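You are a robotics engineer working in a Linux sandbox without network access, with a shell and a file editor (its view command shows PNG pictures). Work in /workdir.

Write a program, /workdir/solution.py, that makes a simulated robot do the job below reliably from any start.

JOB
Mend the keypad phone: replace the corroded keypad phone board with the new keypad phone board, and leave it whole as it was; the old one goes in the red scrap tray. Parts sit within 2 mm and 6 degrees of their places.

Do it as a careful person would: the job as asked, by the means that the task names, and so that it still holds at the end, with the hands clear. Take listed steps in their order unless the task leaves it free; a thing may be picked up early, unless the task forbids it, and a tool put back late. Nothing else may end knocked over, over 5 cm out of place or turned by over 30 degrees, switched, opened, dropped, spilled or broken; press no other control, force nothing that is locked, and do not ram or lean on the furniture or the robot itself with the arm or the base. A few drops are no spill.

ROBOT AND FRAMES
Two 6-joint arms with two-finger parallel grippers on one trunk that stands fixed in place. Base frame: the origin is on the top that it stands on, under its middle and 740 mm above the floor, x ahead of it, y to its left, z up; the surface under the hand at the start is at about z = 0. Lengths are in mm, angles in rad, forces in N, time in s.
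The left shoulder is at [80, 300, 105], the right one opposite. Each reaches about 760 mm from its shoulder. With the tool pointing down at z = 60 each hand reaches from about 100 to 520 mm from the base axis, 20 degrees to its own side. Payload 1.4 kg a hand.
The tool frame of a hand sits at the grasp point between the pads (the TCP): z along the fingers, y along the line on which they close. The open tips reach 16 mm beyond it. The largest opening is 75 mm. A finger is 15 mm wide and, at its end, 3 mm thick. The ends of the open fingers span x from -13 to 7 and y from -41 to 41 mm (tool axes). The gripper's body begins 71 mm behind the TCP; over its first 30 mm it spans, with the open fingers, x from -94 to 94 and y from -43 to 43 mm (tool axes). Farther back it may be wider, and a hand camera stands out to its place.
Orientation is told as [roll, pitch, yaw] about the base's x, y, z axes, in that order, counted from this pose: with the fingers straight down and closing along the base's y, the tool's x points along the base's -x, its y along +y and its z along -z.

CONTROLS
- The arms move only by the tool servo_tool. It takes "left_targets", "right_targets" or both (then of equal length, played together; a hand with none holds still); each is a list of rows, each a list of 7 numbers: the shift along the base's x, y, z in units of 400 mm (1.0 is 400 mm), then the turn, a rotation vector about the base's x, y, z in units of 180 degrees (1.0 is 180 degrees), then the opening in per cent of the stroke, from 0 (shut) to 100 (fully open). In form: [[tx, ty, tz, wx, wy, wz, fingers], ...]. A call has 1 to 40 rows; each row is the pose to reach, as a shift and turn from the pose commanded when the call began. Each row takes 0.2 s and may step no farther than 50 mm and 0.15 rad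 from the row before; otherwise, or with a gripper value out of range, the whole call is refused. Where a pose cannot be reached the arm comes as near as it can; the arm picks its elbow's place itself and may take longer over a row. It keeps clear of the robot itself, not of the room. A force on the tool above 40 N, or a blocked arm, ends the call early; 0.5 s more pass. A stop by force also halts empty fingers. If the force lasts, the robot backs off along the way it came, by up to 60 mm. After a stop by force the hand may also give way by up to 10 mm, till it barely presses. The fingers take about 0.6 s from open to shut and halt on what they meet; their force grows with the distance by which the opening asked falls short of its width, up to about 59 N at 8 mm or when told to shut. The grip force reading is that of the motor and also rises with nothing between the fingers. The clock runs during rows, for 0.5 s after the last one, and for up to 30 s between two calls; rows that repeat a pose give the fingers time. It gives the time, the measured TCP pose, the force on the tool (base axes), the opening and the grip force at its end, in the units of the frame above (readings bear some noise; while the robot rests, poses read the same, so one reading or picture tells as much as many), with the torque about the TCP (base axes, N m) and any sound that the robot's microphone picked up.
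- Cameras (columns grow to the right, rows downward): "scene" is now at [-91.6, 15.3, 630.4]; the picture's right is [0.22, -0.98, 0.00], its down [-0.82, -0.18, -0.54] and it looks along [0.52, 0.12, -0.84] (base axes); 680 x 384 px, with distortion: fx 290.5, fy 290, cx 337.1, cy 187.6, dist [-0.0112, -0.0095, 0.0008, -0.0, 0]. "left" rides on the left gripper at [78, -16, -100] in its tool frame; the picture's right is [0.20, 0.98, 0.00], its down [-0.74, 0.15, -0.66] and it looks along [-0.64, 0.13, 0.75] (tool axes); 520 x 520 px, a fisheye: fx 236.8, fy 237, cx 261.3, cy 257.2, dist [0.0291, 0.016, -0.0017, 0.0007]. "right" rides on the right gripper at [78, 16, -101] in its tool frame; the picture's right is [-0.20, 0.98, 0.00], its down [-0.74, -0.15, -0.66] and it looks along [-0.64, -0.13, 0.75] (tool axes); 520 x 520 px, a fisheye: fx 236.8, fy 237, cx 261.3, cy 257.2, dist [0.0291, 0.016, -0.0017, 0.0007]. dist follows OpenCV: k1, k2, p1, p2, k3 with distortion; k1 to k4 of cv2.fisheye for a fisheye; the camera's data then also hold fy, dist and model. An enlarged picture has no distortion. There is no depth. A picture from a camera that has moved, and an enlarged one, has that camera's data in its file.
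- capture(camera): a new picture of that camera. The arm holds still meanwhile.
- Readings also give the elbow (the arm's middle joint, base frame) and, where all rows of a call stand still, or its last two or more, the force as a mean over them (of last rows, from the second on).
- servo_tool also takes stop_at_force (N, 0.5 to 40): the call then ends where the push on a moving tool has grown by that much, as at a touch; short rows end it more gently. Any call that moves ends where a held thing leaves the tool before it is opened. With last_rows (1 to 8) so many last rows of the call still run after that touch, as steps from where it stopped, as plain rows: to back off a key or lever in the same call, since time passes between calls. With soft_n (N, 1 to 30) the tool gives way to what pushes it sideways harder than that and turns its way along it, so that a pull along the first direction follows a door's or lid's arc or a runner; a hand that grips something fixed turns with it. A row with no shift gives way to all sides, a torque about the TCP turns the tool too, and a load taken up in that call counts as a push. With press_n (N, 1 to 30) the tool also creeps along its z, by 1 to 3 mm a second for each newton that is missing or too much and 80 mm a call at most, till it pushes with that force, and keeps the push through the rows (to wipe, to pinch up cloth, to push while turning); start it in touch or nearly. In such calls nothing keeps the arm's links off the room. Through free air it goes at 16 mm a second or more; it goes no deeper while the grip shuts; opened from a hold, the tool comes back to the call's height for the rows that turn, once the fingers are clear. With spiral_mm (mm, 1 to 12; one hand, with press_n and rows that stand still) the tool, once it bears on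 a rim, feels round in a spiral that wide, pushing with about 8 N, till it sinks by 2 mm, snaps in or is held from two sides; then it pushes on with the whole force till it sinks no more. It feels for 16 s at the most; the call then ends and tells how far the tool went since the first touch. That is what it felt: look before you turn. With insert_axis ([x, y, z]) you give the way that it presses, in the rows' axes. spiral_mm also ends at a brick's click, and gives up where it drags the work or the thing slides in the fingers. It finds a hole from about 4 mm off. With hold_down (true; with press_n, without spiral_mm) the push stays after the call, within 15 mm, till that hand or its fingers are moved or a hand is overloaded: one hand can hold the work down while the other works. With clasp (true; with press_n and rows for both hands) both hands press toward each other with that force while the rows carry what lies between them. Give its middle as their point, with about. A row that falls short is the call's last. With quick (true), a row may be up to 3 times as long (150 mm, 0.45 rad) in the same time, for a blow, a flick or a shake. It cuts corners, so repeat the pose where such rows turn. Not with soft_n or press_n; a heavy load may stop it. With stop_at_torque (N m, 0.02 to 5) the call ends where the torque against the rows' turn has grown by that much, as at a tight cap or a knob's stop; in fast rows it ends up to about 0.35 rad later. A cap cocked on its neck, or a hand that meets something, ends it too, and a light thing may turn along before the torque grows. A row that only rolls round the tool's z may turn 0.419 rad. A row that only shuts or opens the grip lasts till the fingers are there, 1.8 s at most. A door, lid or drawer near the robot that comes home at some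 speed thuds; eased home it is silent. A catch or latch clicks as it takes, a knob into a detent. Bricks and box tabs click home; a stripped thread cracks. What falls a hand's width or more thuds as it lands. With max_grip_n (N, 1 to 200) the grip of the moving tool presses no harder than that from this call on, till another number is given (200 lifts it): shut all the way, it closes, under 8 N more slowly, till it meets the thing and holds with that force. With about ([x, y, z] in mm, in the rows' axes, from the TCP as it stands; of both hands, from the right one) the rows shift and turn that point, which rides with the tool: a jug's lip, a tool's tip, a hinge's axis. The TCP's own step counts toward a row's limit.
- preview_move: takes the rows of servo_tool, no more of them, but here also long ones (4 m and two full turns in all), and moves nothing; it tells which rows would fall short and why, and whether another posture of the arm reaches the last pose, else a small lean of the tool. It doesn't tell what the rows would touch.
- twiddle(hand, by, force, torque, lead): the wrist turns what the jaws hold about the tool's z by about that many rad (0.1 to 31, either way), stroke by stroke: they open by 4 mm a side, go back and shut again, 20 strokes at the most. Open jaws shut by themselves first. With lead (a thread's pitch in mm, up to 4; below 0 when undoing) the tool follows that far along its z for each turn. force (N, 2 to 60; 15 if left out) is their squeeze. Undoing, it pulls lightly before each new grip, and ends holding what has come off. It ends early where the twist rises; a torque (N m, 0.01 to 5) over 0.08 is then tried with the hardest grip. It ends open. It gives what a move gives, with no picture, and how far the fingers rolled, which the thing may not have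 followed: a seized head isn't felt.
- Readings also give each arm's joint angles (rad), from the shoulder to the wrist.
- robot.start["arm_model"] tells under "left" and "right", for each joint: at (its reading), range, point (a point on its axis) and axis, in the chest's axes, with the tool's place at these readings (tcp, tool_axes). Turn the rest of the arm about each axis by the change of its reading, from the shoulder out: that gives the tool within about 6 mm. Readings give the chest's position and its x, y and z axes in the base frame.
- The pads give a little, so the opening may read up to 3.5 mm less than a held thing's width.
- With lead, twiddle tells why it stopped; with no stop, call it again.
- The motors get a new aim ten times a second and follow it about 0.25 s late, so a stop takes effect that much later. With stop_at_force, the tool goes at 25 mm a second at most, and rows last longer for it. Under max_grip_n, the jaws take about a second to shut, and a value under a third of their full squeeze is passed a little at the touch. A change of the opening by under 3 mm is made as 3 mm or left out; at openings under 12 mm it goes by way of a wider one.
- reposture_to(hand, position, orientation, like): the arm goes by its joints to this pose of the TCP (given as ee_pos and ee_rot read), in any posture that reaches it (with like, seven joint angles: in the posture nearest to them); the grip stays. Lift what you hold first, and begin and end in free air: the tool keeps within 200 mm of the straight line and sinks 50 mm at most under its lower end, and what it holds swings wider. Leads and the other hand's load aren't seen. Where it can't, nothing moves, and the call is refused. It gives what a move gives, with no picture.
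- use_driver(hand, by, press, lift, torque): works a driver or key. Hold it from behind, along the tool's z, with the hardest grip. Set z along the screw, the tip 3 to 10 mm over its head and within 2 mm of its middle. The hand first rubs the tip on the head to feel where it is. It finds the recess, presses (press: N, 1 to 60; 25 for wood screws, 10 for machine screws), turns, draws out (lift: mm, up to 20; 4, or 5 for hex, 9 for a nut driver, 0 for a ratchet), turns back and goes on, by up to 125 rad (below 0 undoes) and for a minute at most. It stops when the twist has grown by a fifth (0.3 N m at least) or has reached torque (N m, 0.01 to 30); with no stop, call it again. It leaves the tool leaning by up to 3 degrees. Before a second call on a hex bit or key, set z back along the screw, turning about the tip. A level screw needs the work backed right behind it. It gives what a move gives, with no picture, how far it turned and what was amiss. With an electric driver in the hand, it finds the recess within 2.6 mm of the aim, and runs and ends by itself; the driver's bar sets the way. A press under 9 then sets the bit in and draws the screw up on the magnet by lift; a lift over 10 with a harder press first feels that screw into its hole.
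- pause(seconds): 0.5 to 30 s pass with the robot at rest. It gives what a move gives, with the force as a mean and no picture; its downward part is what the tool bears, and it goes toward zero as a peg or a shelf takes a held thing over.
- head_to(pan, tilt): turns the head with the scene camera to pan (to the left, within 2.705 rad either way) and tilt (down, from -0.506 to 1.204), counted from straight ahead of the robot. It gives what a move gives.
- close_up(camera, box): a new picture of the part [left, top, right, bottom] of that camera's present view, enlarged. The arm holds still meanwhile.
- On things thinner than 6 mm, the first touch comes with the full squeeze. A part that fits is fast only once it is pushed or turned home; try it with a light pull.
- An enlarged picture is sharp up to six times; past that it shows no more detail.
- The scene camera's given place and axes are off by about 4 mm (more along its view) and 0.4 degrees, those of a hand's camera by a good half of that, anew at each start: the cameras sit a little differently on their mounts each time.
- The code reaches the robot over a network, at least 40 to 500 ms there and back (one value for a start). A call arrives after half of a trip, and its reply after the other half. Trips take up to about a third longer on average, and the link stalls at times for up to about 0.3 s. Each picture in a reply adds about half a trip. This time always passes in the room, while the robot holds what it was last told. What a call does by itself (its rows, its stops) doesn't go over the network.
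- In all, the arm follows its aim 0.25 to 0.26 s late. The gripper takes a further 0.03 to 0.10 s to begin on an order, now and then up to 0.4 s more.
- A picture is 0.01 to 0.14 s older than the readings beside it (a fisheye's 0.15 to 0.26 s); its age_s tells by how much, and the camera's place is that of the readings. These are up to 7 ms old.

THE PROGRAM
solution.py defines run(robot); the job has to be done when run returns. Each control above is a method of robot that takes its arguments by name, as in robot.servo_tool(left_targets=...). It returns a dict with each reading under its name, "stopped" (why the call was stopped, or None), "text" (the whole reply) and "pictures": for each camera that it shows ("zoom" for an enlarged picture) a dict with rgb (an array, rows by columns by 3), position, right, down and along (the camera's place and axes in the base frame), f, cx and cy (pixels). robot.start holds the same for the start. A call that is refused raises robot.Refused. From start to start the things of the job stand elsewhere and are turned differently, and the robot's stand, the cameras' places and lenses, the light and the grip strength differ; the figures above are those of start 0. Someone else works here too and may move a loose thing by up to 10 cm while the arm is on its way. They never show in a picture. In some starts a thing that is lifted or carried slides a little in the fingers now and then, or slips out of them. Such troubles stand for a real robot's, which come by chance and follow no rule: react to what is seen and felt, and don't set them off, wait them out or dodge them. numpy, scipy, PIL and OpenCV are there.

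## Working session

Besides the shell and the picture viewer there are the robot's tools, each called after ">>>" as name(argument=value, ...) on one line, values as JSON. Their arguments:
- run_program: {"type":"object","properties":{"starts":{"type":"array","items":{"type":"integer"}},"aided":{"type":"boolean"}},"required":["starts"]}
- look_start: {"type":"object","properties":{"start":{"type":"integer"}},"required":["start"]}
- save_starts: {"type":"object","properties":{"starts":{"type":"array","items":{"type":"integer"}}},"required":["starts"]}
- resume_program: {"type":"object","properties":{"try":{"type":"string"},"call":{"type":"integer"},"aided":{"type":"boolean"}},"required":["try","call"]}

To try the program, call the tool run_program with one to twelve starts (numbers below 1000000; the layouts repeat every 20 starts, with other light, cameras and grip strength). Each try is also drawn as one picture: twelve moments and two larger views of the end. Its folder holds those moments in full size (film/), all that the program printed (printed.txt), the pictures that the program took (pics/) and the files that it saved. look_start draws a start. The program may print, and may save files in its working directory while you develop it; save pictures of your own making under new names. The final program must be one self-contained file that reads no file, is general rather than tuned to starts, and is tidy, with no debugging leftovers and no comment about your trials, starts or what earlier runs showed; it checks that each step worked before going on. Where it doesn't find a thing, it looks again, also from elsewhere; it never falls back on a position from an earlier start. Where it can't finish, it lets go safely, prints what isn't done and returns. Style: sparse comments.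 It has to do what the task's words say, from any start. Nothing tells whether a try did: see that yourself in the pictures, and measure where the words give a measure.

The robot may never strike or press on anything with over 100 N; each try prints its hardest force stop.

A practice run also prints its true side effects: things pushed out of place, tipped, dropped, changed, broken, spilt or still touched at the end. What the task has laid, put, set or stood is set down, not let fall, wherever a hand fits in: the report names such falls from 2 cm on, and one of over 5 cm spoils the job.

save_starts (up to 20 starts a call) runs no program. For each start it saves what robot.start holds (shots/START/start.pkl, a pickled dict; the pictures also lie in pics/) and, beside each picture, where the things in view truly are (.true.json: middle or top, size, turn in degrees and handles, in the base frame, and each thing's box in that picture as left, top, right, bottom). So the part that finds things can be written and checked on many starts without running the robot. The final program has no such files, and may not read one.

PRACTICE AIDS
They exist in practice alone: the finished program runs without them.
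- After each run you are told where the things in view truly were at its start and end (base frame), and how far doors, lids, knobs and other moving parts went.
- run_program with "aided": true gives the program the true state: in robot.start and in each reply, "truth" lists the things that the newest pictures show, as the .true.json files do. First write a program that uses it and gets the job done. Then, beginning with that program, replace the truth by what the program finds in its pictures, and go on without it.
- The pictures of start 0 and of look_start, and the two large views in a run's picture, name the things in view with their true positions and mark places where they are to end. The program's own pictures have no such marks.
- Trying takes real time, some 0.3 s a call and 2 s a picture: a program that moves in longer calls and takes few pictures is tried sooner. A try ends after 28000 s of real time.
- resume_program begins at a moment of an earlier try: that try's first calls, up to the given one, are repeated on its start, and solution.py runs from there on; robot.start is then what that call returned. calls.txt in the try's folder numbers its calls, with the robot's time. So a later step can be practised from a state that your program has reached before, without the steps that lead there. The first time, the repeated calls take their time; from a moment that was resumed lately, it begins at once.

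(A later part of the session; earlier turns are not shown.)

>>> run_program(starts=[15,1,4,7], aided=true)

```text
start 15: the program ran to its end; ended at 461 s after 206 calls; force stops 0; side effects: keypad frame is still touched; keypad back is still touched; picture: runs/026_start15/film.png
truly, at the start (base frame, mm): phone clamp middle [363.0, 74.0, 18.0], turned -37.0 degrees; new keypad phone board middle [334.0, 214.0, 15.0], turned -91.0 degrees; blue front shell middle [363.0, 74.0, 22.0], turned -37.0 degrees; black middle frame middle [363.0, 74.0, 26.0], turned -37.0 degrees; blue battery cover middle [363.0, 74.0, 31.0], turned -37.0 degrees; red scrap tray inside top [326.0, -226.0, 8.0], turned -91.0 degrees; red scrap tray middle [326.0, -226.0, 14.0], turned -91.0 degrees; water damage lesson board middle [351.0, 44.0, 7.0], turned -91.0 degrees; leaflet middle [635.0, 50.0, 133.0], turned -90.0 degrees
truly, at the end (base frame, mm): phone clamp middle [358.0, 77.0, 18.0], turned -36.0 degrees; new keypad phone board middle [334.0, 215.0, 15.0], turned -91.0 degrees; blue front shell middle [358.0, 77.0, 22.0], turned -36.0 degrees; black middle frame middle [358.0, 77.0, 26.0], turned -36.0 degrees; blue battery cover middle [359.0, 77.0, 33.0], turned -36.0 degrees; red scrap tray inside top [326.0, -225.0, 8.0], turned -91.0 degrees; water damage lesson board middle [350.0, 45.0, 7.0], turned -91.0 degrees; leaflet middle [635.0, 50.0, 133.0], turned -90.0 degrees; red scrap tray middle [326.0, -225.0, 14.0], turned -91.0 degrees
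[-3.7, -26.2, 19.2] [2, -8, 10] h18f9z0p h24f12z1p h27f11z3s h36f12z6p | fro23/3  mi49/3 bat55/3 | fro23/0   ['snap'] fro22/0  mi27/1 bat33/1
[-3.3, -26.2, 19.2] [1, -8, 10]  | fro22/0  mi40/2 bat46/2 | fro22/0   ['snap'] fro22/0  mi26/0 bat31/0
[-2.6, -26.2, 19.1] [-1, -6, 8] h18f9z1p h30f13z2p | fro28/6  mi32/6 bat43/3 | fro44/6   ['snap'] fro22/0  mi26/0 bat33/1
[-2.4, -26.2, 19.2] [-1, -6, 10] h27f14z2p | fro22/0  mi50/1 bat57/0 | fro22/0   ['snap'] fro22/0  mi26/0 bat33/1
[-2.5, -26.2, 19.2] [1, -7, 10] h27f13z1p | fro29/8  mi34/8 bat45/3 | fro42/9   ['snap'] fro22/0  mi26/0 bat33/1

start 1: the program ran to its end; ended at 454 s after 210 calls; force stops 0; side effects: keypad frame is still touched; keypad back is still touched; picture: runs/026_start1/film.png
truly, at the start (base frame, mm): phone clamp middle [315.0, 36.0, 18.0], turned -67.0 degrees; new keypad phone board middle [345.0, 270.0, 15.0], turned -90.0 degrees; blue front shell middle [315.0, 36.0, 22.0], turned -67.0 degrees; black middle frame middle [315.0, 36.0, 26.0], turned -67.0 degrees; blue battery cover middle [315.0, 36.0, 31.0], turned -67.0 degrees; red scrap tray inside top [345.0, -170.0, 8.0], turned -90.0 degrees; red scrap tray middle [345.0, -170.0, 14.0], turned -90.0 degrees; water damage lesson board middle [365.0, 100.0, 7.0], turned -90.0 degrees; leaflet middle [636.0, 91.0, 133.0], turned -90.0 degrees
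truly, at the end (base frame, mm): phone clamp middle [313.0, 45.0, 18.0], turned -68.0 degrees; new keypad phone board middle [345.0, 270.0, 15.0], turned -90.0 degrees; blue front shell middle [313.0, 45.0, 22.0], turned -68.0 degrees; black middle frame middle [313.0, 45.0, 26.0], turned -68.0 degrees; blue battery cover middle [314.0, 45.0, 32.0], turned -68.0 degrees; red scrap tray inside top [345.0, -170.0, 8.0], turned -90.0 degrees; water damage lesson board middle [365.0, 101.0, 7.0], turned -90.0 degrees; red scrap tray middle [345.0, -170.0, 14.0], turned -90.0 degrees; leaflet middle [636.0, 91.0, 133.0], turned -90.0 degrees
[-2.6, -25.0, 19.7] [-1, -8, 10] h15f8z1p | fro22/0  mi38/0 bat44/0 | fro22/0   [] fro22/0  mi27/1 bat33/1
[-2.7, -24.1, 20.3] [-1, -7, 10]  | fro22/0  mi42/1 bat47/1 | fro22/0   ['snap'] fro22/0  mi26/0 bat31/0
[-1.9, -25.0, 19.7] [-1, -7, 10] h33f14z3p h36f13z3ps | fro30/8  mi34/8 bat40/8 | fro53/7   ['snap'] fro22/0  mi26/0 bat31/0
[-3.4, -25.1, 19.6] [0, -6, 10] h12f6z0p | fro22/0  mi39/0 bat45/0 | fro22/0   ['snap'] fro22/0  mi26/0 bat31/0
[-2.4, -25.1, 19.8] [0, -8, 10] h30f14z2p h33f15z2p h39f13z6s | fro29/7  mi33/7 bat39/6 | fro55/5   ['pop', 'snap'] fro22/0  mi26/0 bat32/1

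start 4: the program ran to its end; ended at 393 s after 191 calls; force stops 0; side effects: keypad frame is still touched; keypad back is still touched; picture: runs/026_start4/film.png
truly, at the start (base frame, mm): phone clamp middle [331.0, 88.0, 18.0], turned -55.0 degrees; new keypad phone board middle [340.0, 300.0, 15.0], turned -90.0 degrees; blue front shell middle [331.0, 88.0, 22.0], turned -55.0 degrees; black middle frame middle [331.0, 88.0, 26.0], turned -55.0 degrees; blue battery cover middle [331.0, 88.0, 31.0], turned -55.0 degrees; red scrap tray inside top [343.0, -140.0, 8.0], turned -90.0 degrees; water damage lesson board middle [361.0, 130.0, 7.0], turned -90.0 degrees; red scrap tray middle [343.0, -140.0, 14.0], turned -90.0 degrees; leaflet middle [642.0, 174.0, 133.0], turned -90.0 degrees
truly, at the end (base frame, mm): phone clamp middle [328.0, 92.0, 18.0], turned -54.0 degrees; new keypad phone board middle [340.0, 300.0, 15.0], turned -90.0 degrees; blue front shell middle [328.0, 92.0, 22.0], turned -54.0 degrees; black middle frame middle [328.0, 92.0, 26.0], turned -54.0 degrees; blue battery cover middle [329.0, 92.0, 33.0], turned -54.0 degrees; red scrap tray inside top [343.0, -140.0, 8.0], turned -90.0 degrees; water damage lesson board middle [361.0, 131.0, 7.0], turned -90.0 degrees; red scrap tray middle [343.0, -140.0, 14.0], turned -90.0 degrees; leaflet middle [642.0, 174.0, 133.0], turned -90.0 degrees
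[-2.5, -25.3, 19.7] [0, -7, 11] h15f8z1p | fro22/0  mi40/0 bat46/0 | fro22/0   ['snap'] fro22/0  mi26/0 bat31/0
[-1.4, -25.3, 19.7] [-2, -7, 10] h21f11z2p h30f12z2p | fro30/8  mi34/8 bat45/3 | fro48/8   ['snap'] fro22/0  mi26/0 bat33/1
[-1.4, -25.2, 19.4] [1, -7, 10] h27f13z2p | fro22/0  mi47/1 bat54/1 | fro22/0   ['snap'] fro22/0  mi26/0 bat33/1
[-2.1, -25.2, 19.5] [-2, -7, 9] h30f13z2p | fro29/7  mi33/7 bat46/3 | fro43/8   ['snap'] fro22/0  mi26/0 bat33/1
[-2.1, -25.2, 19.4] [1, -7, 11] h24f11z2p | fro22/0  mi44/1 bat52/1 | fro22/0   ['snap'] fro22/0  mi26/0 bat33/1

start 7: the program ran to its end; ended at 499 s after 208 calls; force stops 0; side effects: keypad frame is still touched; keypad back is still touched; picture: runs/026_start7/film.png
truly, at the start (base frame, mm): phone clamp middle [367.0, 154.0, 18.0], turned -132.0 degrees; new keypad phone board middle [329.0, 299.0, 15.0], turned -89.0 degrees; blue front shell middle [367.0, 154.0, 22.0], turned -132.0 degrees; black middle frame middle [367.0, 154.0, 26.0], turned -132.0 degrees; blue battery cover middle [367.0, 154.0, 31.0], turned -132.0 degrees; red scrap tray inside top [337.0, -141.0, 8.0], turned -89.0 degrees; red scrap tray middle [337.0, -141.0, 14.0], turned -89.0 degrees; water damage lesson board middle [352.0, 130.0, 7.0], turned -89.0 degrees; leaflet middle [635.0, 150.0, 133.0], turned -90.0 degrees
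truly, at the end (base frame, mm): phone clamp middle [384.0, 157.0, 18.0], turned -134.0 degrees; new keypad phone board middle [329.0, 299.0, 15.0], turned -89.0 degrees; blue front shell middle [384.0, 157.0, 22.0], turned -135.0 degrees; black middle frame middle [384.0, 157.0, 26.0], turned -135.0 degrees; blue battery cover middle [384.0, 157.0, 31.0], turned -135.0 degrees; red scrap tray inside top [338.0, -141.0, 8.0], turned -89.0 degrees; water damage lesson board middle [353.0, 130.0, 7.0], turned -89.0 degrees; leaflet middle [635.0, 150.0, 133.0], turned -90.0 degrees; red scrap tray middle [338.0, -141.0, 14.0], turned -89.0 degrees
[-1.2, -23.7, 19.1] [0, -5, 8] h15f5z0p h30f14z1p | fro22/0  mi51/1 bat57/1 | fro22/0   ['snap'] fro22/0  mi26/0 bat31/0
[-2.1, -23.8, 19.1] [-1, -5, 8] h36f16z2p | fro32/4  mi36/4 bat41/4 | fro53/5   ['snap'] fro22/0  mi26/0 bat31/0
[-1.4, -23.7, 19.0] [0, -5, 9] h12f6z0p h33f15z2ps | fro22/0  mi45/0 bat51/1 | fro22/0   ['snap'] fro22/0  mi26/0 bat31/0
[-1.8, -23.7, 19.0] [-1, -6, 9] h12f5z0p h27f12z1p h39f15z5s | fro35/3  mi39/3 bat45/2 | fro57/2   ['snap'] fro22/0  mi26/0 bat31/0
[-1.9, -23.6, 18.9] [0, -5, 9] h12f7z0p h27f13z1p | fro22/0  mi39/1 bat44/1 | fro22/0   ['snap'] fro22/0  mi26/0 bat31/0
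```

```bash
cd /workdir; tail -22 runs/006_start9/solution.py | cut -c1-240; cut -c1-150 runs/006_start9/printed.txt | head -24; tail -16 runs/007_start9/solution.py | cut -c1-240; cut -c1-130 runs/007_start9/printed.txt
```

```text
def aim(L, P):
    q = CAMR.T @ (L.R.T @ (np.array(P)-L.p) - CAMP)
    return q[0]/q[2], q[1]/q[2], q[2]
def run(robot):
    L = Arm(robot, 'left')
    R = rpy([0,0,-0.3]); P=np.array([340,90,60.])
    L.goto(P,R); L.goto(P,R,hold=2)
    cp = L.p.copy(); cR = L.R.copy(); p0=L.p.copy(); Rz=L.R.copy()
    def rep(tag):
        print(tag, 'cmd', cp-p0, np.degrees(logr(cR@Rz.T)), 'read', L.p-p0, np.degrees(logr(L.R@Rz.T)), 'f', L.f, 't', L.r['time_s'])
    for ax in (2,0,1):
        for s in [-1]*6+[1]*10+[-1]*4:
            d=np.zeros(3); d[ax]=0.6*s; L.shift(d); cp+=d; rep('ax%d'%ax)
    for ax in (0,1,2):
        for s in [-1]*4+[1]*7+[-1]*3:
            w=np.zeros(3); w[ax]=math.radians(0.4*s); L.shift(w=w); cR=rv(w)@cR; rep('rot%d'%ax)
    for k in range(3):
        L.take(robot.pause(seconds=2)); rep('pause')
    rng=np.random.default_rng(0)
    for hold in (0,5):
        for k in range(8):
            tgt=p0+rng.uniform(-6,6,3); d=tgt-cp; L.shift(d,hold=hold); cp+=d; print('hold',hold,d,'err',L.p-cp,np.degrees(logr(L.R@cR.T)))
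ax2 cmd [ 0.   0.  -0.6] [0. 0. 0.] read [-0.1 -0.2 -0.2] [0. 0. 0.] f [-1.7  1.6  0.9] t 4.1
ax2 cmd [ 0.   0.  -1.2] [0. 0. 0.] read [-0.1 -0.2 -0.1] [0. 0. 0.] f [-1.1  0.8 -0.8] t 4.9
ax2 cmd [ 0.   0.  -1.8] [0. 0. 0.] read [-0.1 -0.3 -0.1] [0. 0. 0.] f [-1.4  1.1  0.5] t 5.7
ax2 cmd [ 0.   0.  -2.4] [0. 0. 0.] read [-0.1 -0.4 -0.2] [0. 0. 0.] f [-0.7  1.1  1.2] t 6.5
ax2 cmd [ 0.  0. -3.] [0. 0. 0.] read [-0.1 -0.4 -0.2] [0. 0. 0.] f [-0.3  0.   0.4] t 7.2
ax2 cmd [ 0.   0.  -3.6] [0. 0. 0.] read [ 0.5 -0.8 -0.7] [-0.03 -0.11  0.  ] f [0.3 0.5 0.6] t 8.0
ax2 cmd [ 0.  0. -3.] [0. 0. 0.] read [ 0.3 -0.9 -0.9] [-0.02 -0.05 -0.11] f [-0.5  0.7 -1.4] t 8.8
ax2 cmd [ 0.   0.  -2.4] [0. 0. 0.] read [ 0.7 -0.9 -0.4] [-0.02 -0.05 -0.11] f [ 0.1  0.4 -0.5] t 9.6
ax2 cmd [ 0.   0.  -1.8] [0. 0. 0.] read [ 0.7 -1.  -0.4] [-0.02 -0.05 -0.11] f [-1.3  0.8  0. ] t 10.3
ax2 cmd [ 0.   0.  -1.2] [0. 0. 0.] read [ 0.9 -1.2  1.5] [-0.03 -0.11 -0.11] f [-0.7  1.7 -0.8] t 11.1
ax2 cmd [ 0.   0.  -0.6] [0. 0. 0.] read [ 0.9 -1.2  1.5] [-0.03 -0.11 -0.11] f [-1.4  0.2 -1.1] t 11.9
ax2 cmd [0. 0. 0.] [0. 0. 0.] read [ 0.9 -1.2  1.5] [-0.03 -0.11 -0.11] f [-1.   1.  -0.8] t 12.7
ax2 cmd [0.  0.  0.6] [0. 0. 0.] read [ 1.1 -1.6  2. ] [0. 0. 0.] f [-0.7  0.7 -0.5] t 13.5
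ax2 cmd [0.  0.  1.2] [0. 0. 0.] read [ 1.  -1.4  2.1] [0.02 0.05 0.  ] f [-0.4  0.3 -0.3] t 14.2
ax2 cmd [0.  0.  1.8] [0. 0. 0.] read [ 1.1 -1.5  3.3] [0. 0. 0.] f [-0.6  1.5  0.6] t 15.0
ax2 cmd [0.  0.  2.4] [0. 0. 0.] read [ 1.2 -1.5  3.4] [0. 0. 0.] f [-0.5  0.5 -0.7] t 15.8
ax2 cmd [0.  0.  1.8] [0. 0. 0.] read [ 1.2 -1.5  3.4] [0. 0. 0.] f [-0.9  0.2 -0.7] t 16.6
ax2 cmd [0.  0.  1.2] [0. 0. 0.] read [ 1.1 -1.5  3.3] [-0.02 -0.05 -0.11] f [-0.3  0.  -0.6] t 17.4
ax2 cmd [0.  0.  0.6] [0. 0. 0.] read [ 1.1 -1.5  3.3] [-0.02 -0.05 -0.11] f [-0.1 -0.6 -0.7] t 18.1
ax2 cmd [0. 0. 0.] [0. 0. 0.] read [ 0.7 -1.4  2.3] [ 0.13  0.02 -0.11] f [ 0.4 -0.6  0.1] t 18.9
ax0 cmd [-0.6  0.   0. ] [0. 0. 0.] read [ 0.7 -1.4  2.3] [ 0.13  0.02 -0.11] f [-0.1 -0.8  0.6] t 19.7
ax0 cmd [-1.2  0.   0. ] [0. 0. 0.] read [ 0.5 -1.3  2.2] [ 0.13  0.02 -0.11] f [-0.1 -0.1  0.5] t 20.5
ax0 cmd [-1.8  0.   0. ] [0. 0. 0.] read [-0.9 -1.   0.6] [0.19 0.24 0.  ] f [ 0.4 -0.7  0.8] t 21.2
ax0 cmd [-2.4  0.   0. ] [0. 0. 0.] read [-1.2 -0.8  0.4] [ 0.23  0.35 -0.  ] f [ 4.7 -2.9  1.1] t 22.0
        for s in (1,-1,1,-1):
            dq=np.zeros(6); dq[j]=0.02*s
            rows(np.linspace(cur,J@dq,7)[1:]); out.append((Ji@err())[j]*1000)
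        print('joint',j,np.array(out))
    rng=np.random.default_rng(0)
    def trial(name,make,n=8):
        E=[]
        for k in range(n):
            tgt=np.r_[rng.uniform(-5,5,3),rng.uniform(-.02,.02,3)]
            rows([tgt+J@q for q in make()]+[tgt]); E.append(err())
        E=np.array(E); Q=E@Ji.T*1000; E[:,3:]*=57.3
        print(name,'mean',E.mean(0),'std',E.std(0),'qstd',Q.std(0),'qmean',Q.mean(0))
    sg=np.array([1,1,1,1,1,1.])
    for amp in (0.010,0.018):
        for n,rep in ((12,1),(24,1),(12,2),(36,1)):
            trial(f'amp{amp} n{n} rep{rep}',lambda:[sg*amp*(1-k/n)*(-1)**k for k in range(n) for _ in range(rep)])
fk [ 0.2  -0.43  0.06] [ 0.04 -0.1  -0.11]
[[-210.23  -36.94 -229.41 -197.6    94.74  -13.06]
 [-280.2    25.6   159.    136.95  136.61  -42.01]
 [  -0.   -330.05 -208.13   41.13  -13.21    0.03]
 [   0.      0.57    0.57    0.57    0.82   -0.  ]
 [   0.      0.82    0.82    0.82   -0.57    0.  ]
 [  -1.      0.      0.      0.      0.      1.  ]]
joint 0 [3.73 5.33 2.65 7.53]
joint 1 [ 3.57 21.03  3.07 10.47]
joint 2 [-15.12 -23.61 -22.   -14.09]
joint 3 [12.82 21.54 13.35 22.12]
joint 4 [-3.83  8.11 -2.23  5.85]
joint 5 [-3.36  4.83 -6.57  8.11]
amp0.01 n12 rep1 mean [ 0.79 -1.52  1.14  0.22  0.18 -0.03] std [0.75 0.37 0.59 0.09 0.11 0.09] qstd [1.77 1.55 3.55 2.25 1.3  1.4
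amp0.01 n24 rep1 mean [ 0.96 -1.4   0.95  0.24  0.18  0.06] std [0.32 0.39 0.68 0.12 0.09 0.03] qstd [0.85 1.59 3.44 3.2  1.39 0.8
amp0.01 n12 rep2 mean [ 1.05 -1.66  0.75  0.27  0.11  0.02] std [0.24 0.49 0.73 0.06 0.09 0.08] qstd [1.28 1.7  3.57 2.75 1.19 1.8
amp0.01 n36 rep1 mean [ 0.85 -1.4   0.94  0.29  0.15  0.03] std [0.45 0.27 0.51 0.08 0.1  0.06] qstd [0.94 1.68 2.01 1.07 1.37 1.2
amp0.018 n12 rep1 mean [ 0.56 -1.76  0.67  0.29  0.24 -0.08] std [0.44 0.49 0.72 0.09 0.11 0.09] qstd [1.11 1.32 3.47 3.01 1.29 1.
amp0.018 n24 rep1 mean [ 0.92 -1.67  0.59  0.27  0.15  0.  ] std [0.45 0.47 0.73 0.1  0.12 0.09] qstd [1.04 1.36 2.76 2.46 1.08 1.
amp0.018 n12 rep2 mean [ 0.38 -1.65  0.65  0.23  0.2  -0.02] std [0.54 0.38 0.46 0.14 0.12 0.08] qstd [1.01 1.25 1.81 2.23 1.85 1.
amp0.018 n36 rep1 mean [ 0.9  -1.59  1.13  0.24  0.19  0.  ] std [0.36 0.23 0.41 0.08 0.1  0.09] qstd [0.71 2.28 2.96 2.18 1.39 1.
```

```bash
cd /workdir && ls . src dev runs | head -120 && wc -l src/* && cat src/a_geom.py src/c_hand.py
```

```text
.:
__pycache__
dev
old
pics
runs
shots
solution.py
src
start0

dev:
ba.py
ba1.pkl
base.py
common.py
dbg.py
e1.py
e10.py
e11.py
e12.py
e2.py
e3.py
e4.py
e5.py
e6.py
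e7.py
e8.py
e9.py
fing.pkl
fing2.pkl
fitpar.py
geo.py
good8.pkl
hand0.py
hook.py
kin.py
lib.py
mk.sh
models0.py
mont.py
see.py
show.py
t1.py
t10.py
t11.py
t2.py
t20.py
t3.py
t4.py
t5.py
t6.py
t7.py
t8.py
t9.py
w1.py
w2.py
w3.py
w4.py
w5.py
w6.py
w7.py
w8.py
w9.py
x1.py
x2.py

runs:
002_start3
003_start0
004_start0
005_start9
006_start9
007_start9
008_start0
008_start16
008_start3
008_start4
008_start9
009_start0
010_start0
011_start0
011_start3
012_start0
012_start3
012_start5
012_start9
013_start0
013_start8
014_start0
014_start15
014_start3
014_start5
015_start1
015_start15
015_start2
015_start35
015_start4
015_start6
015_start7
015_start8
016_start1
016_start15
016_start4
016_start8
017_start1
017_start15
017_start4
017_start7
018_start1
018_start15
018_start4
018_start7
019_start15
020_start0
020_start15
021_start0
022_start15
023_start15
024_start12
  138 src/a_geom.py
  172 src/b_vision.py
  171 src/c_hand.py
   75 src/d_things.py
  463 src/e_job.py
 1019 total
import copy
import math
from collections import namedtuple
from contextlib import suppress

import cv2
import numpy as np
from scipy.optimize import least_squares
from scipy.spatial import ConvexHull
from scipy.spatial.transform import Rotation

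inv = np.linalg.inv
norm = np.linalg.norm
DOWN = np.diag([-1.0, 1.0, -1.0])


class Trouble(Exception):
    """A step can't be completed."""


class Setback(Trouble):
    """A thing has slipped or moved, or a move went wrong; the step can be tried again."""


class Stop(Setback):
    """An arm has met a force or a limit."""


# ---------------------------------------------------------------- geometry

def rot(vector):
    return Rotation.from_rotvec(vector).as_matrix()


def rotvec(matrix):
    return Rotation.from_matrix(matrix[:3, :3]).as_rotvec()


def pose(position=(0, 0, 0), axes=np.eye(3)):
    T = np.eye(4)
    T[:3, :3], T[:3, 3] = axes, position
    return T


def flat(x, y, z, yaw=0.0):
    return pose((x, y, z), rot((0, 0, yaw)))


def twist(x):
    return pose(x[:3], rot(x[3:]))


def gap(goal, now):
    """Shift and turn, in the common frame, that lead from one pose to another."""
    return np.r_[goal[:3, 3] - now[:3, 3], rotvec(goal[:3, :3] @ now[:3, :3].T)]


def moved(T, step):
    return pose(T[:3, 3] + step[:3], rot(step[3:]) @ T[:3, :3])


def lifted(T, height):
    return pose(T[:3, 3] + (0, 0, height), T[:3, :3])


def apply(T, points):
    return np.asarray(points, float) @ T[:3, :3].T + T[:3, 3]


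def yaw_of(T):
    return math.atan2(-T[0, 1], T[1, 1])


def tilt_of(T):
    return math.degrees(math.acos(min(1.0, T[2, 2])))


def wrap(angle):
    return (angle + math.pi) % (2 * math.pi) - math.pi


def box(x0, x1, y0, y1, z0, z1):
    return np.array([(x, y, z) for x in (x0, x1) for y in (y0, y1) for z in (z0, z1)], float)


def rectangle(x0, x1, y0, y1, z, corner=0.0):
    c = corner
    return [((x, y0 + c, z), (x, y1 - c, z)) for x in (x0, x1)] + \
           [((x0 + c, y, z), (x1 - c, y, z)) for y in (y0, y1)]


def slab(x0, x1, y0, y1, z0, z1, corner=0.0):
    """A thin block's outline: the lower edge of each side that is in view, else the upper."""
    outward = np.array([(-1, 0, 0), (1, 0, 0), (0, -1, 0), (0, 1, 0)])
    return [(*edge, sign * normal) for z, sign in ((z0, 1), (z1, -1))
            for edge, normal in zip(rectangle(x0, x1, y0, y1, z, corner), outward)]


def circle(x, y, z, radius, sides=12):
    p = [(x + radius * math.cos(a), y + radius * math.sin(a), z)
         for a in np.linspace(0, 2 * math.pi, sides + 1)]
    return list(zip(p, p[1:]))


def faces_of(solid):
    return np.unique(np.round(ConvexHull(solid).equations, 6), axis=0)


def hidden(points, eye, solids, skin=0.12):
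    """Which points lie behind one of the convex solids (given by their faces)."""
    out = np.zeros(len(points), bool)
    for faces in solids:
        depth = points @ faces[:, :3].T + faces[:, 3] + skin
        slope = (eye - points) @ faces[:, :3].T
        slope[slope == 0] = 1e-12
        t = -depth / slope
        enter = np.where(slope < 0, t, 0).max(1).clip(0, None)
        out |= enter < np.where(slope > 0, t, 1).min(1).clip(None, 1)
    return out


class Shape:
    """Sample points on a thing's edges, and the solids that may hide them."""

    def __init__(self, edges, solids=(), spacing=1.5):
        samples = []
        for a, b, *facing in edges:
            a, b = np.array(a, float), np.array(b, float)
            n = max(1, int(norm(b - a) / spacing))
            samples += [(a + (b - a) * (k + 1) / (n + 1), (b - a) / norm(b - a),
                         facing[0] if facing else np.zeros(3)) for k in range(n)]
        self.points, self.along, self.facing = map(np.array, zip(*samples))
        self.solids = list(solids)
        self.faces = [faces_of(s) for s in solids]

    def visible(self, eye, others):
        turned_away = ((eye - self.points) * self.facing).sum(1) < 0
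        return ~(turned_away | hidden(self.points, eye, self.faces + list(others)))


# ---------------------------------------------------------------- the arm

TIP = 16.0
STIFFNESS = np.array([80, 80, 80, 10, 10, 10.0])
EVEN = np.array([1, 1, 1, 80, 80, 80])


def camera_pose(picture):
    u, _, vt = np.linalg.svd(np.c_[picture['right'], picture['down'], picture['along']])
    return pose(picture['position'], u @ vt)


def finger_outline(opening):
    edges = []
    for side in (-1, 1):
        for a, b in (((4.5, 0, 14.34), (-4.5, 0, 14.34)), ((-6.83, 0, 12.84), (-18.08, 0, 0.34)),
                     ((5.46, 3.01, 12.84), (5.65, 5.09, 0.34)), ((5.46, 0.2, 14.34), (5.46, 2.2, 14.34))):
            edges.append([(x, side * (opening / 2 - 0.22 + y), z) for x, y, z in (a, b)])
    return Shape(edges, spacing=0.5)


def finger_solids(opening):
    corners = np.array([(x, y, 14.4) for x in (5.5, -5.5) for y in (-0.2, 2.8)] +
                       [(x, y, -40) for x in (8, -55) for y in (-0.2, 20)])
    return [(corners + (0, opening / 2, 0)) * (1, side, 1) for side in (-1, 1)]


class Hand:
    """One arm: read is where its motors say the tool is, aim is where it was last sent."""

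    def __init__(self, robot, side, sounds):
        self.robot, self.side, self.sounds = robot, side, sounds
        self.seen = {}
        self.note(robot.start)
        self.aim, self.grip = self.read.copy(), 75.0
        self.sag = np.zeros(6)
        self.model = robot.start['arm_model'][side]
        picture = robot.start['pictures'][side]
        self.mount = inv(self.read) @ camera_pose(picture)
        self.lens = (np.array([[picture['f'], 0, picture['cx']], [0, picture['fy'], picture['cy']], [0, 0, 1]]),
                     np.array(picture['dist'], float))

    def note(self, reply):
        def value(name):
            return reply.get(f'{self.side}_{name}')
        self.read = pose(value('ee_pos'), Rotation.from_euler('xyz', value('ee_rot')).as_matrix() @ DOWN)
        self.opening, self.joints = value('opening'), np.array(value('joint angles'))
        self.sounds += [sound for sound in ('pop', 'snap') if sound in str(reply.get('heard'))]

    def play(self, poses, grips=None, **options):
        grips = grips or [self.grip] * len(poses)
        for first in range(0, len(poses), 40):
            part = list(zip(poses, grips))[first:first + 40]
            rows = [[*map(float, gap(T, self.aim) / np.repeat([400, math.pi], 3)),
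                     float(np.clip(grip / 0.75, 0, 100))] for T, grip in part]
            reply = self.robot.servo_tool(**{self.side + '_targets': rows}, **options)
            self.note(reply)
            self.aim, self.grip = part[-1]
            if reply.get('stopped') or 'out of reach' in reply['text']:
                self.aim = self.read.copy()
                raise Stop(f'a move of the {self.side} arm was cut short')

    def path(self, goal, pace=25.0, start=None):
        start = self.aim if start is None else start
        step = gap(goal, start)
        n = max(1, math.ceil(norm(step[:3]) / pace), math.ceil(norm(step[3:]) / 0.1))
        return [moved(start, step * (k + 1) / n) for k in range(n)]

    def go(self, goal, pace=25.0):
        self.play(self.path(goal, pace) + [goal])

    def travel(self, goal, level):
        """Goes to the goal with the fingertips no lower than level on the way."""
        up, over = (lifted(T, max(0, level - apply(T, (0, 0, TIP))[2])) for T in (self.aim, goal))
        self.play(self.path(up, 12) + self.path(over, start=up) + self.path(goal, 12, over) + [goal])
        for _ in range(3):
            if max(abs(gap(goal, self.read)) * EVEN) < 15:
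                return
            self.play([goal] * 4)
        raise Setback(f'the {self.side} hand has not arrived')

    def jaws(self, opening, rest=3, **options):
        self.play([self.aim] * rest, [opening] * rest, **options)

    def kinematics(self, joints):
        """The tool's pose (but for a fixed offset) and the Jacobian at these joint angles."""
        T, hinges = pose((0, 0, 105)), []
        for axis, point, at, now in zip(*(self.model[k] for k in ('axis', 'point', 'at')), joints):
            if norm(axis) > 0:
                axis = np.array(axis) / norm(axis)
                hinges.append((T[:3, :3] @ axis, apply(T, point)))
                R = rot(axis * (now - at))
                T = T @ pose(point - R @ point, R)
        T = T @ pose(self.model['tcp'], np.transpose(self.model['tool_axes']))
        return T, np.array([np.r_[np.cross(axis, T[:3, 3] - point), axis] for axis, point in hinges]).T

    def reaches(self, goal, margin=0.04):
        joints = self.joints.copy()
        for _ in range(25):
            T, J = self.kinematics(joints)
            miss = gap(goal, T)
            if max(abs(miss) * EVEN) < 0.2:
                low, high = np.transpose(self.model['range'])
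                return np.minimum(joints - low, high - joints)[high > low].min() > margin
            step = np.linalg.lstsq(J, miss, rcond=None)[0]
            joints += np.insert(step * min(1, 0.3 / abs(step).max()), 2, 0)
        return False

    def leaning(self, goal, axis=None):
        """The goal, with the tool leaned outward about its tips as far as the reach needs."""
        tips = apply(goal, (0, 0, TIP))
        outward = np.cross(tips - self.model['point'][0], (0, 0, 1))
        axis = outward / norm(outward) if axis is None else axis * np.sign(axis @ outward)
        for angle in np.radians(np.arange(0, 50, 2)):
            T = pose(tips, rot(axis * angle) @ goal[:3, :3]) @ pose((0, 0, -TIP))
            if self.reaches(T):
                return T
        raise Trouble(f'the {self.side} arm cannot reach {tips.round()}')

    def bent(self, aim, force, point=(0, 0, TIP)):
        """The aim at which the soft joints exert this force at a point of the tool."""
        T, J = self.kinematics(self.joints)
        torque = J.T @ np.r_[force, np.cross(T[:3, :3] @ point, force)] / 1000
        return moved(aim, gap(self.kinematics(self.joints + np.insert(torque / STIFFNESS, 2, 0))[0], T))

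    def shake(self, goal, size=1.0, n=14):
        """A fading swing of all joints, which takes the friction out of where they stop."""
        swing = self.kinematics(self.joints)[1] @ np.array([7, 8, 8, 10, 10, 10]) * 1e-3 * size
        return [moved(goal, swing * (1 - k / n) * (-1) ** k) for k in range(n)] + [goal]

    def settle(self, goal, within=0.5, tries=5):
        """Brings the reading to the goal, making up for sag and friction."""
        sag = self.sag
        for k in range(tries):
            aim = moved(goal, sag)
            self.play(self.path(aim)[:-1] + self.shake(aim))
            miss = gap(goal, self.read)
            sag = self.sag = ((sag + miss * (0.9 if k == 0 else 0.5)) * EVEN).clip(-12, 12) / EVEN
            if max(abs(miss) * EVEN) < within:
                break

    def in_camera(self, T):
        return inv(self.read @ self.mount) @ T

    def shoot(self, points):
        """An enlarged picture of these points, given in the camera's frame."""
        uv = points[:, :2] / points[:, 2:]
        middle, half = (uv.max(0) + uv.min(0)) / 2, np.ptp(uv, axis=0).max() / 2

        def excess(b):
            c = cv2.fisheye.undistortPoints(np.array([[b[:2], b[2:], b[[0, 3]], b[[2, 1]]]]), *self.lens)[0]
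            return np.r_[c.min(0) - middle + half, c.max(0) - middle - half]

        at = cv2.fisheye.distortPoints(middle[None, None], *self.lens)[0, 0]
        window = least_squares(excess, np.r_[at - 10, at + 10]).x.clip(0, 519)
        shot = Shot(self.robot.close_up(camera=self.side, box=window.tolist())['pictures']['zoom'])
        for finger in finger_solids(self.opening):
            shot.block(apply(inv(self.mount), finger))
        return shot

    def calibrate(self):
        """Finds the camera's true place on the gripper from the open fingers' outline."""
        shot = self.shoot(apply(inv(self.mount), box(-12, 12, -48, 48, -4, 18)))
        shot.blocked[:] = 0
        fit = search_shape(shot, finger_outline(self.opening), inv(self.mount), (2.5, 3, 0, 0),
                           tries=80, enough=0.93, slack=(5, 5, 5, 0.002, 0.002, 0.002))
        if fit.share > 0.85:
            self.mount = inv(fit.T)
        return fit.share > 0.85
```

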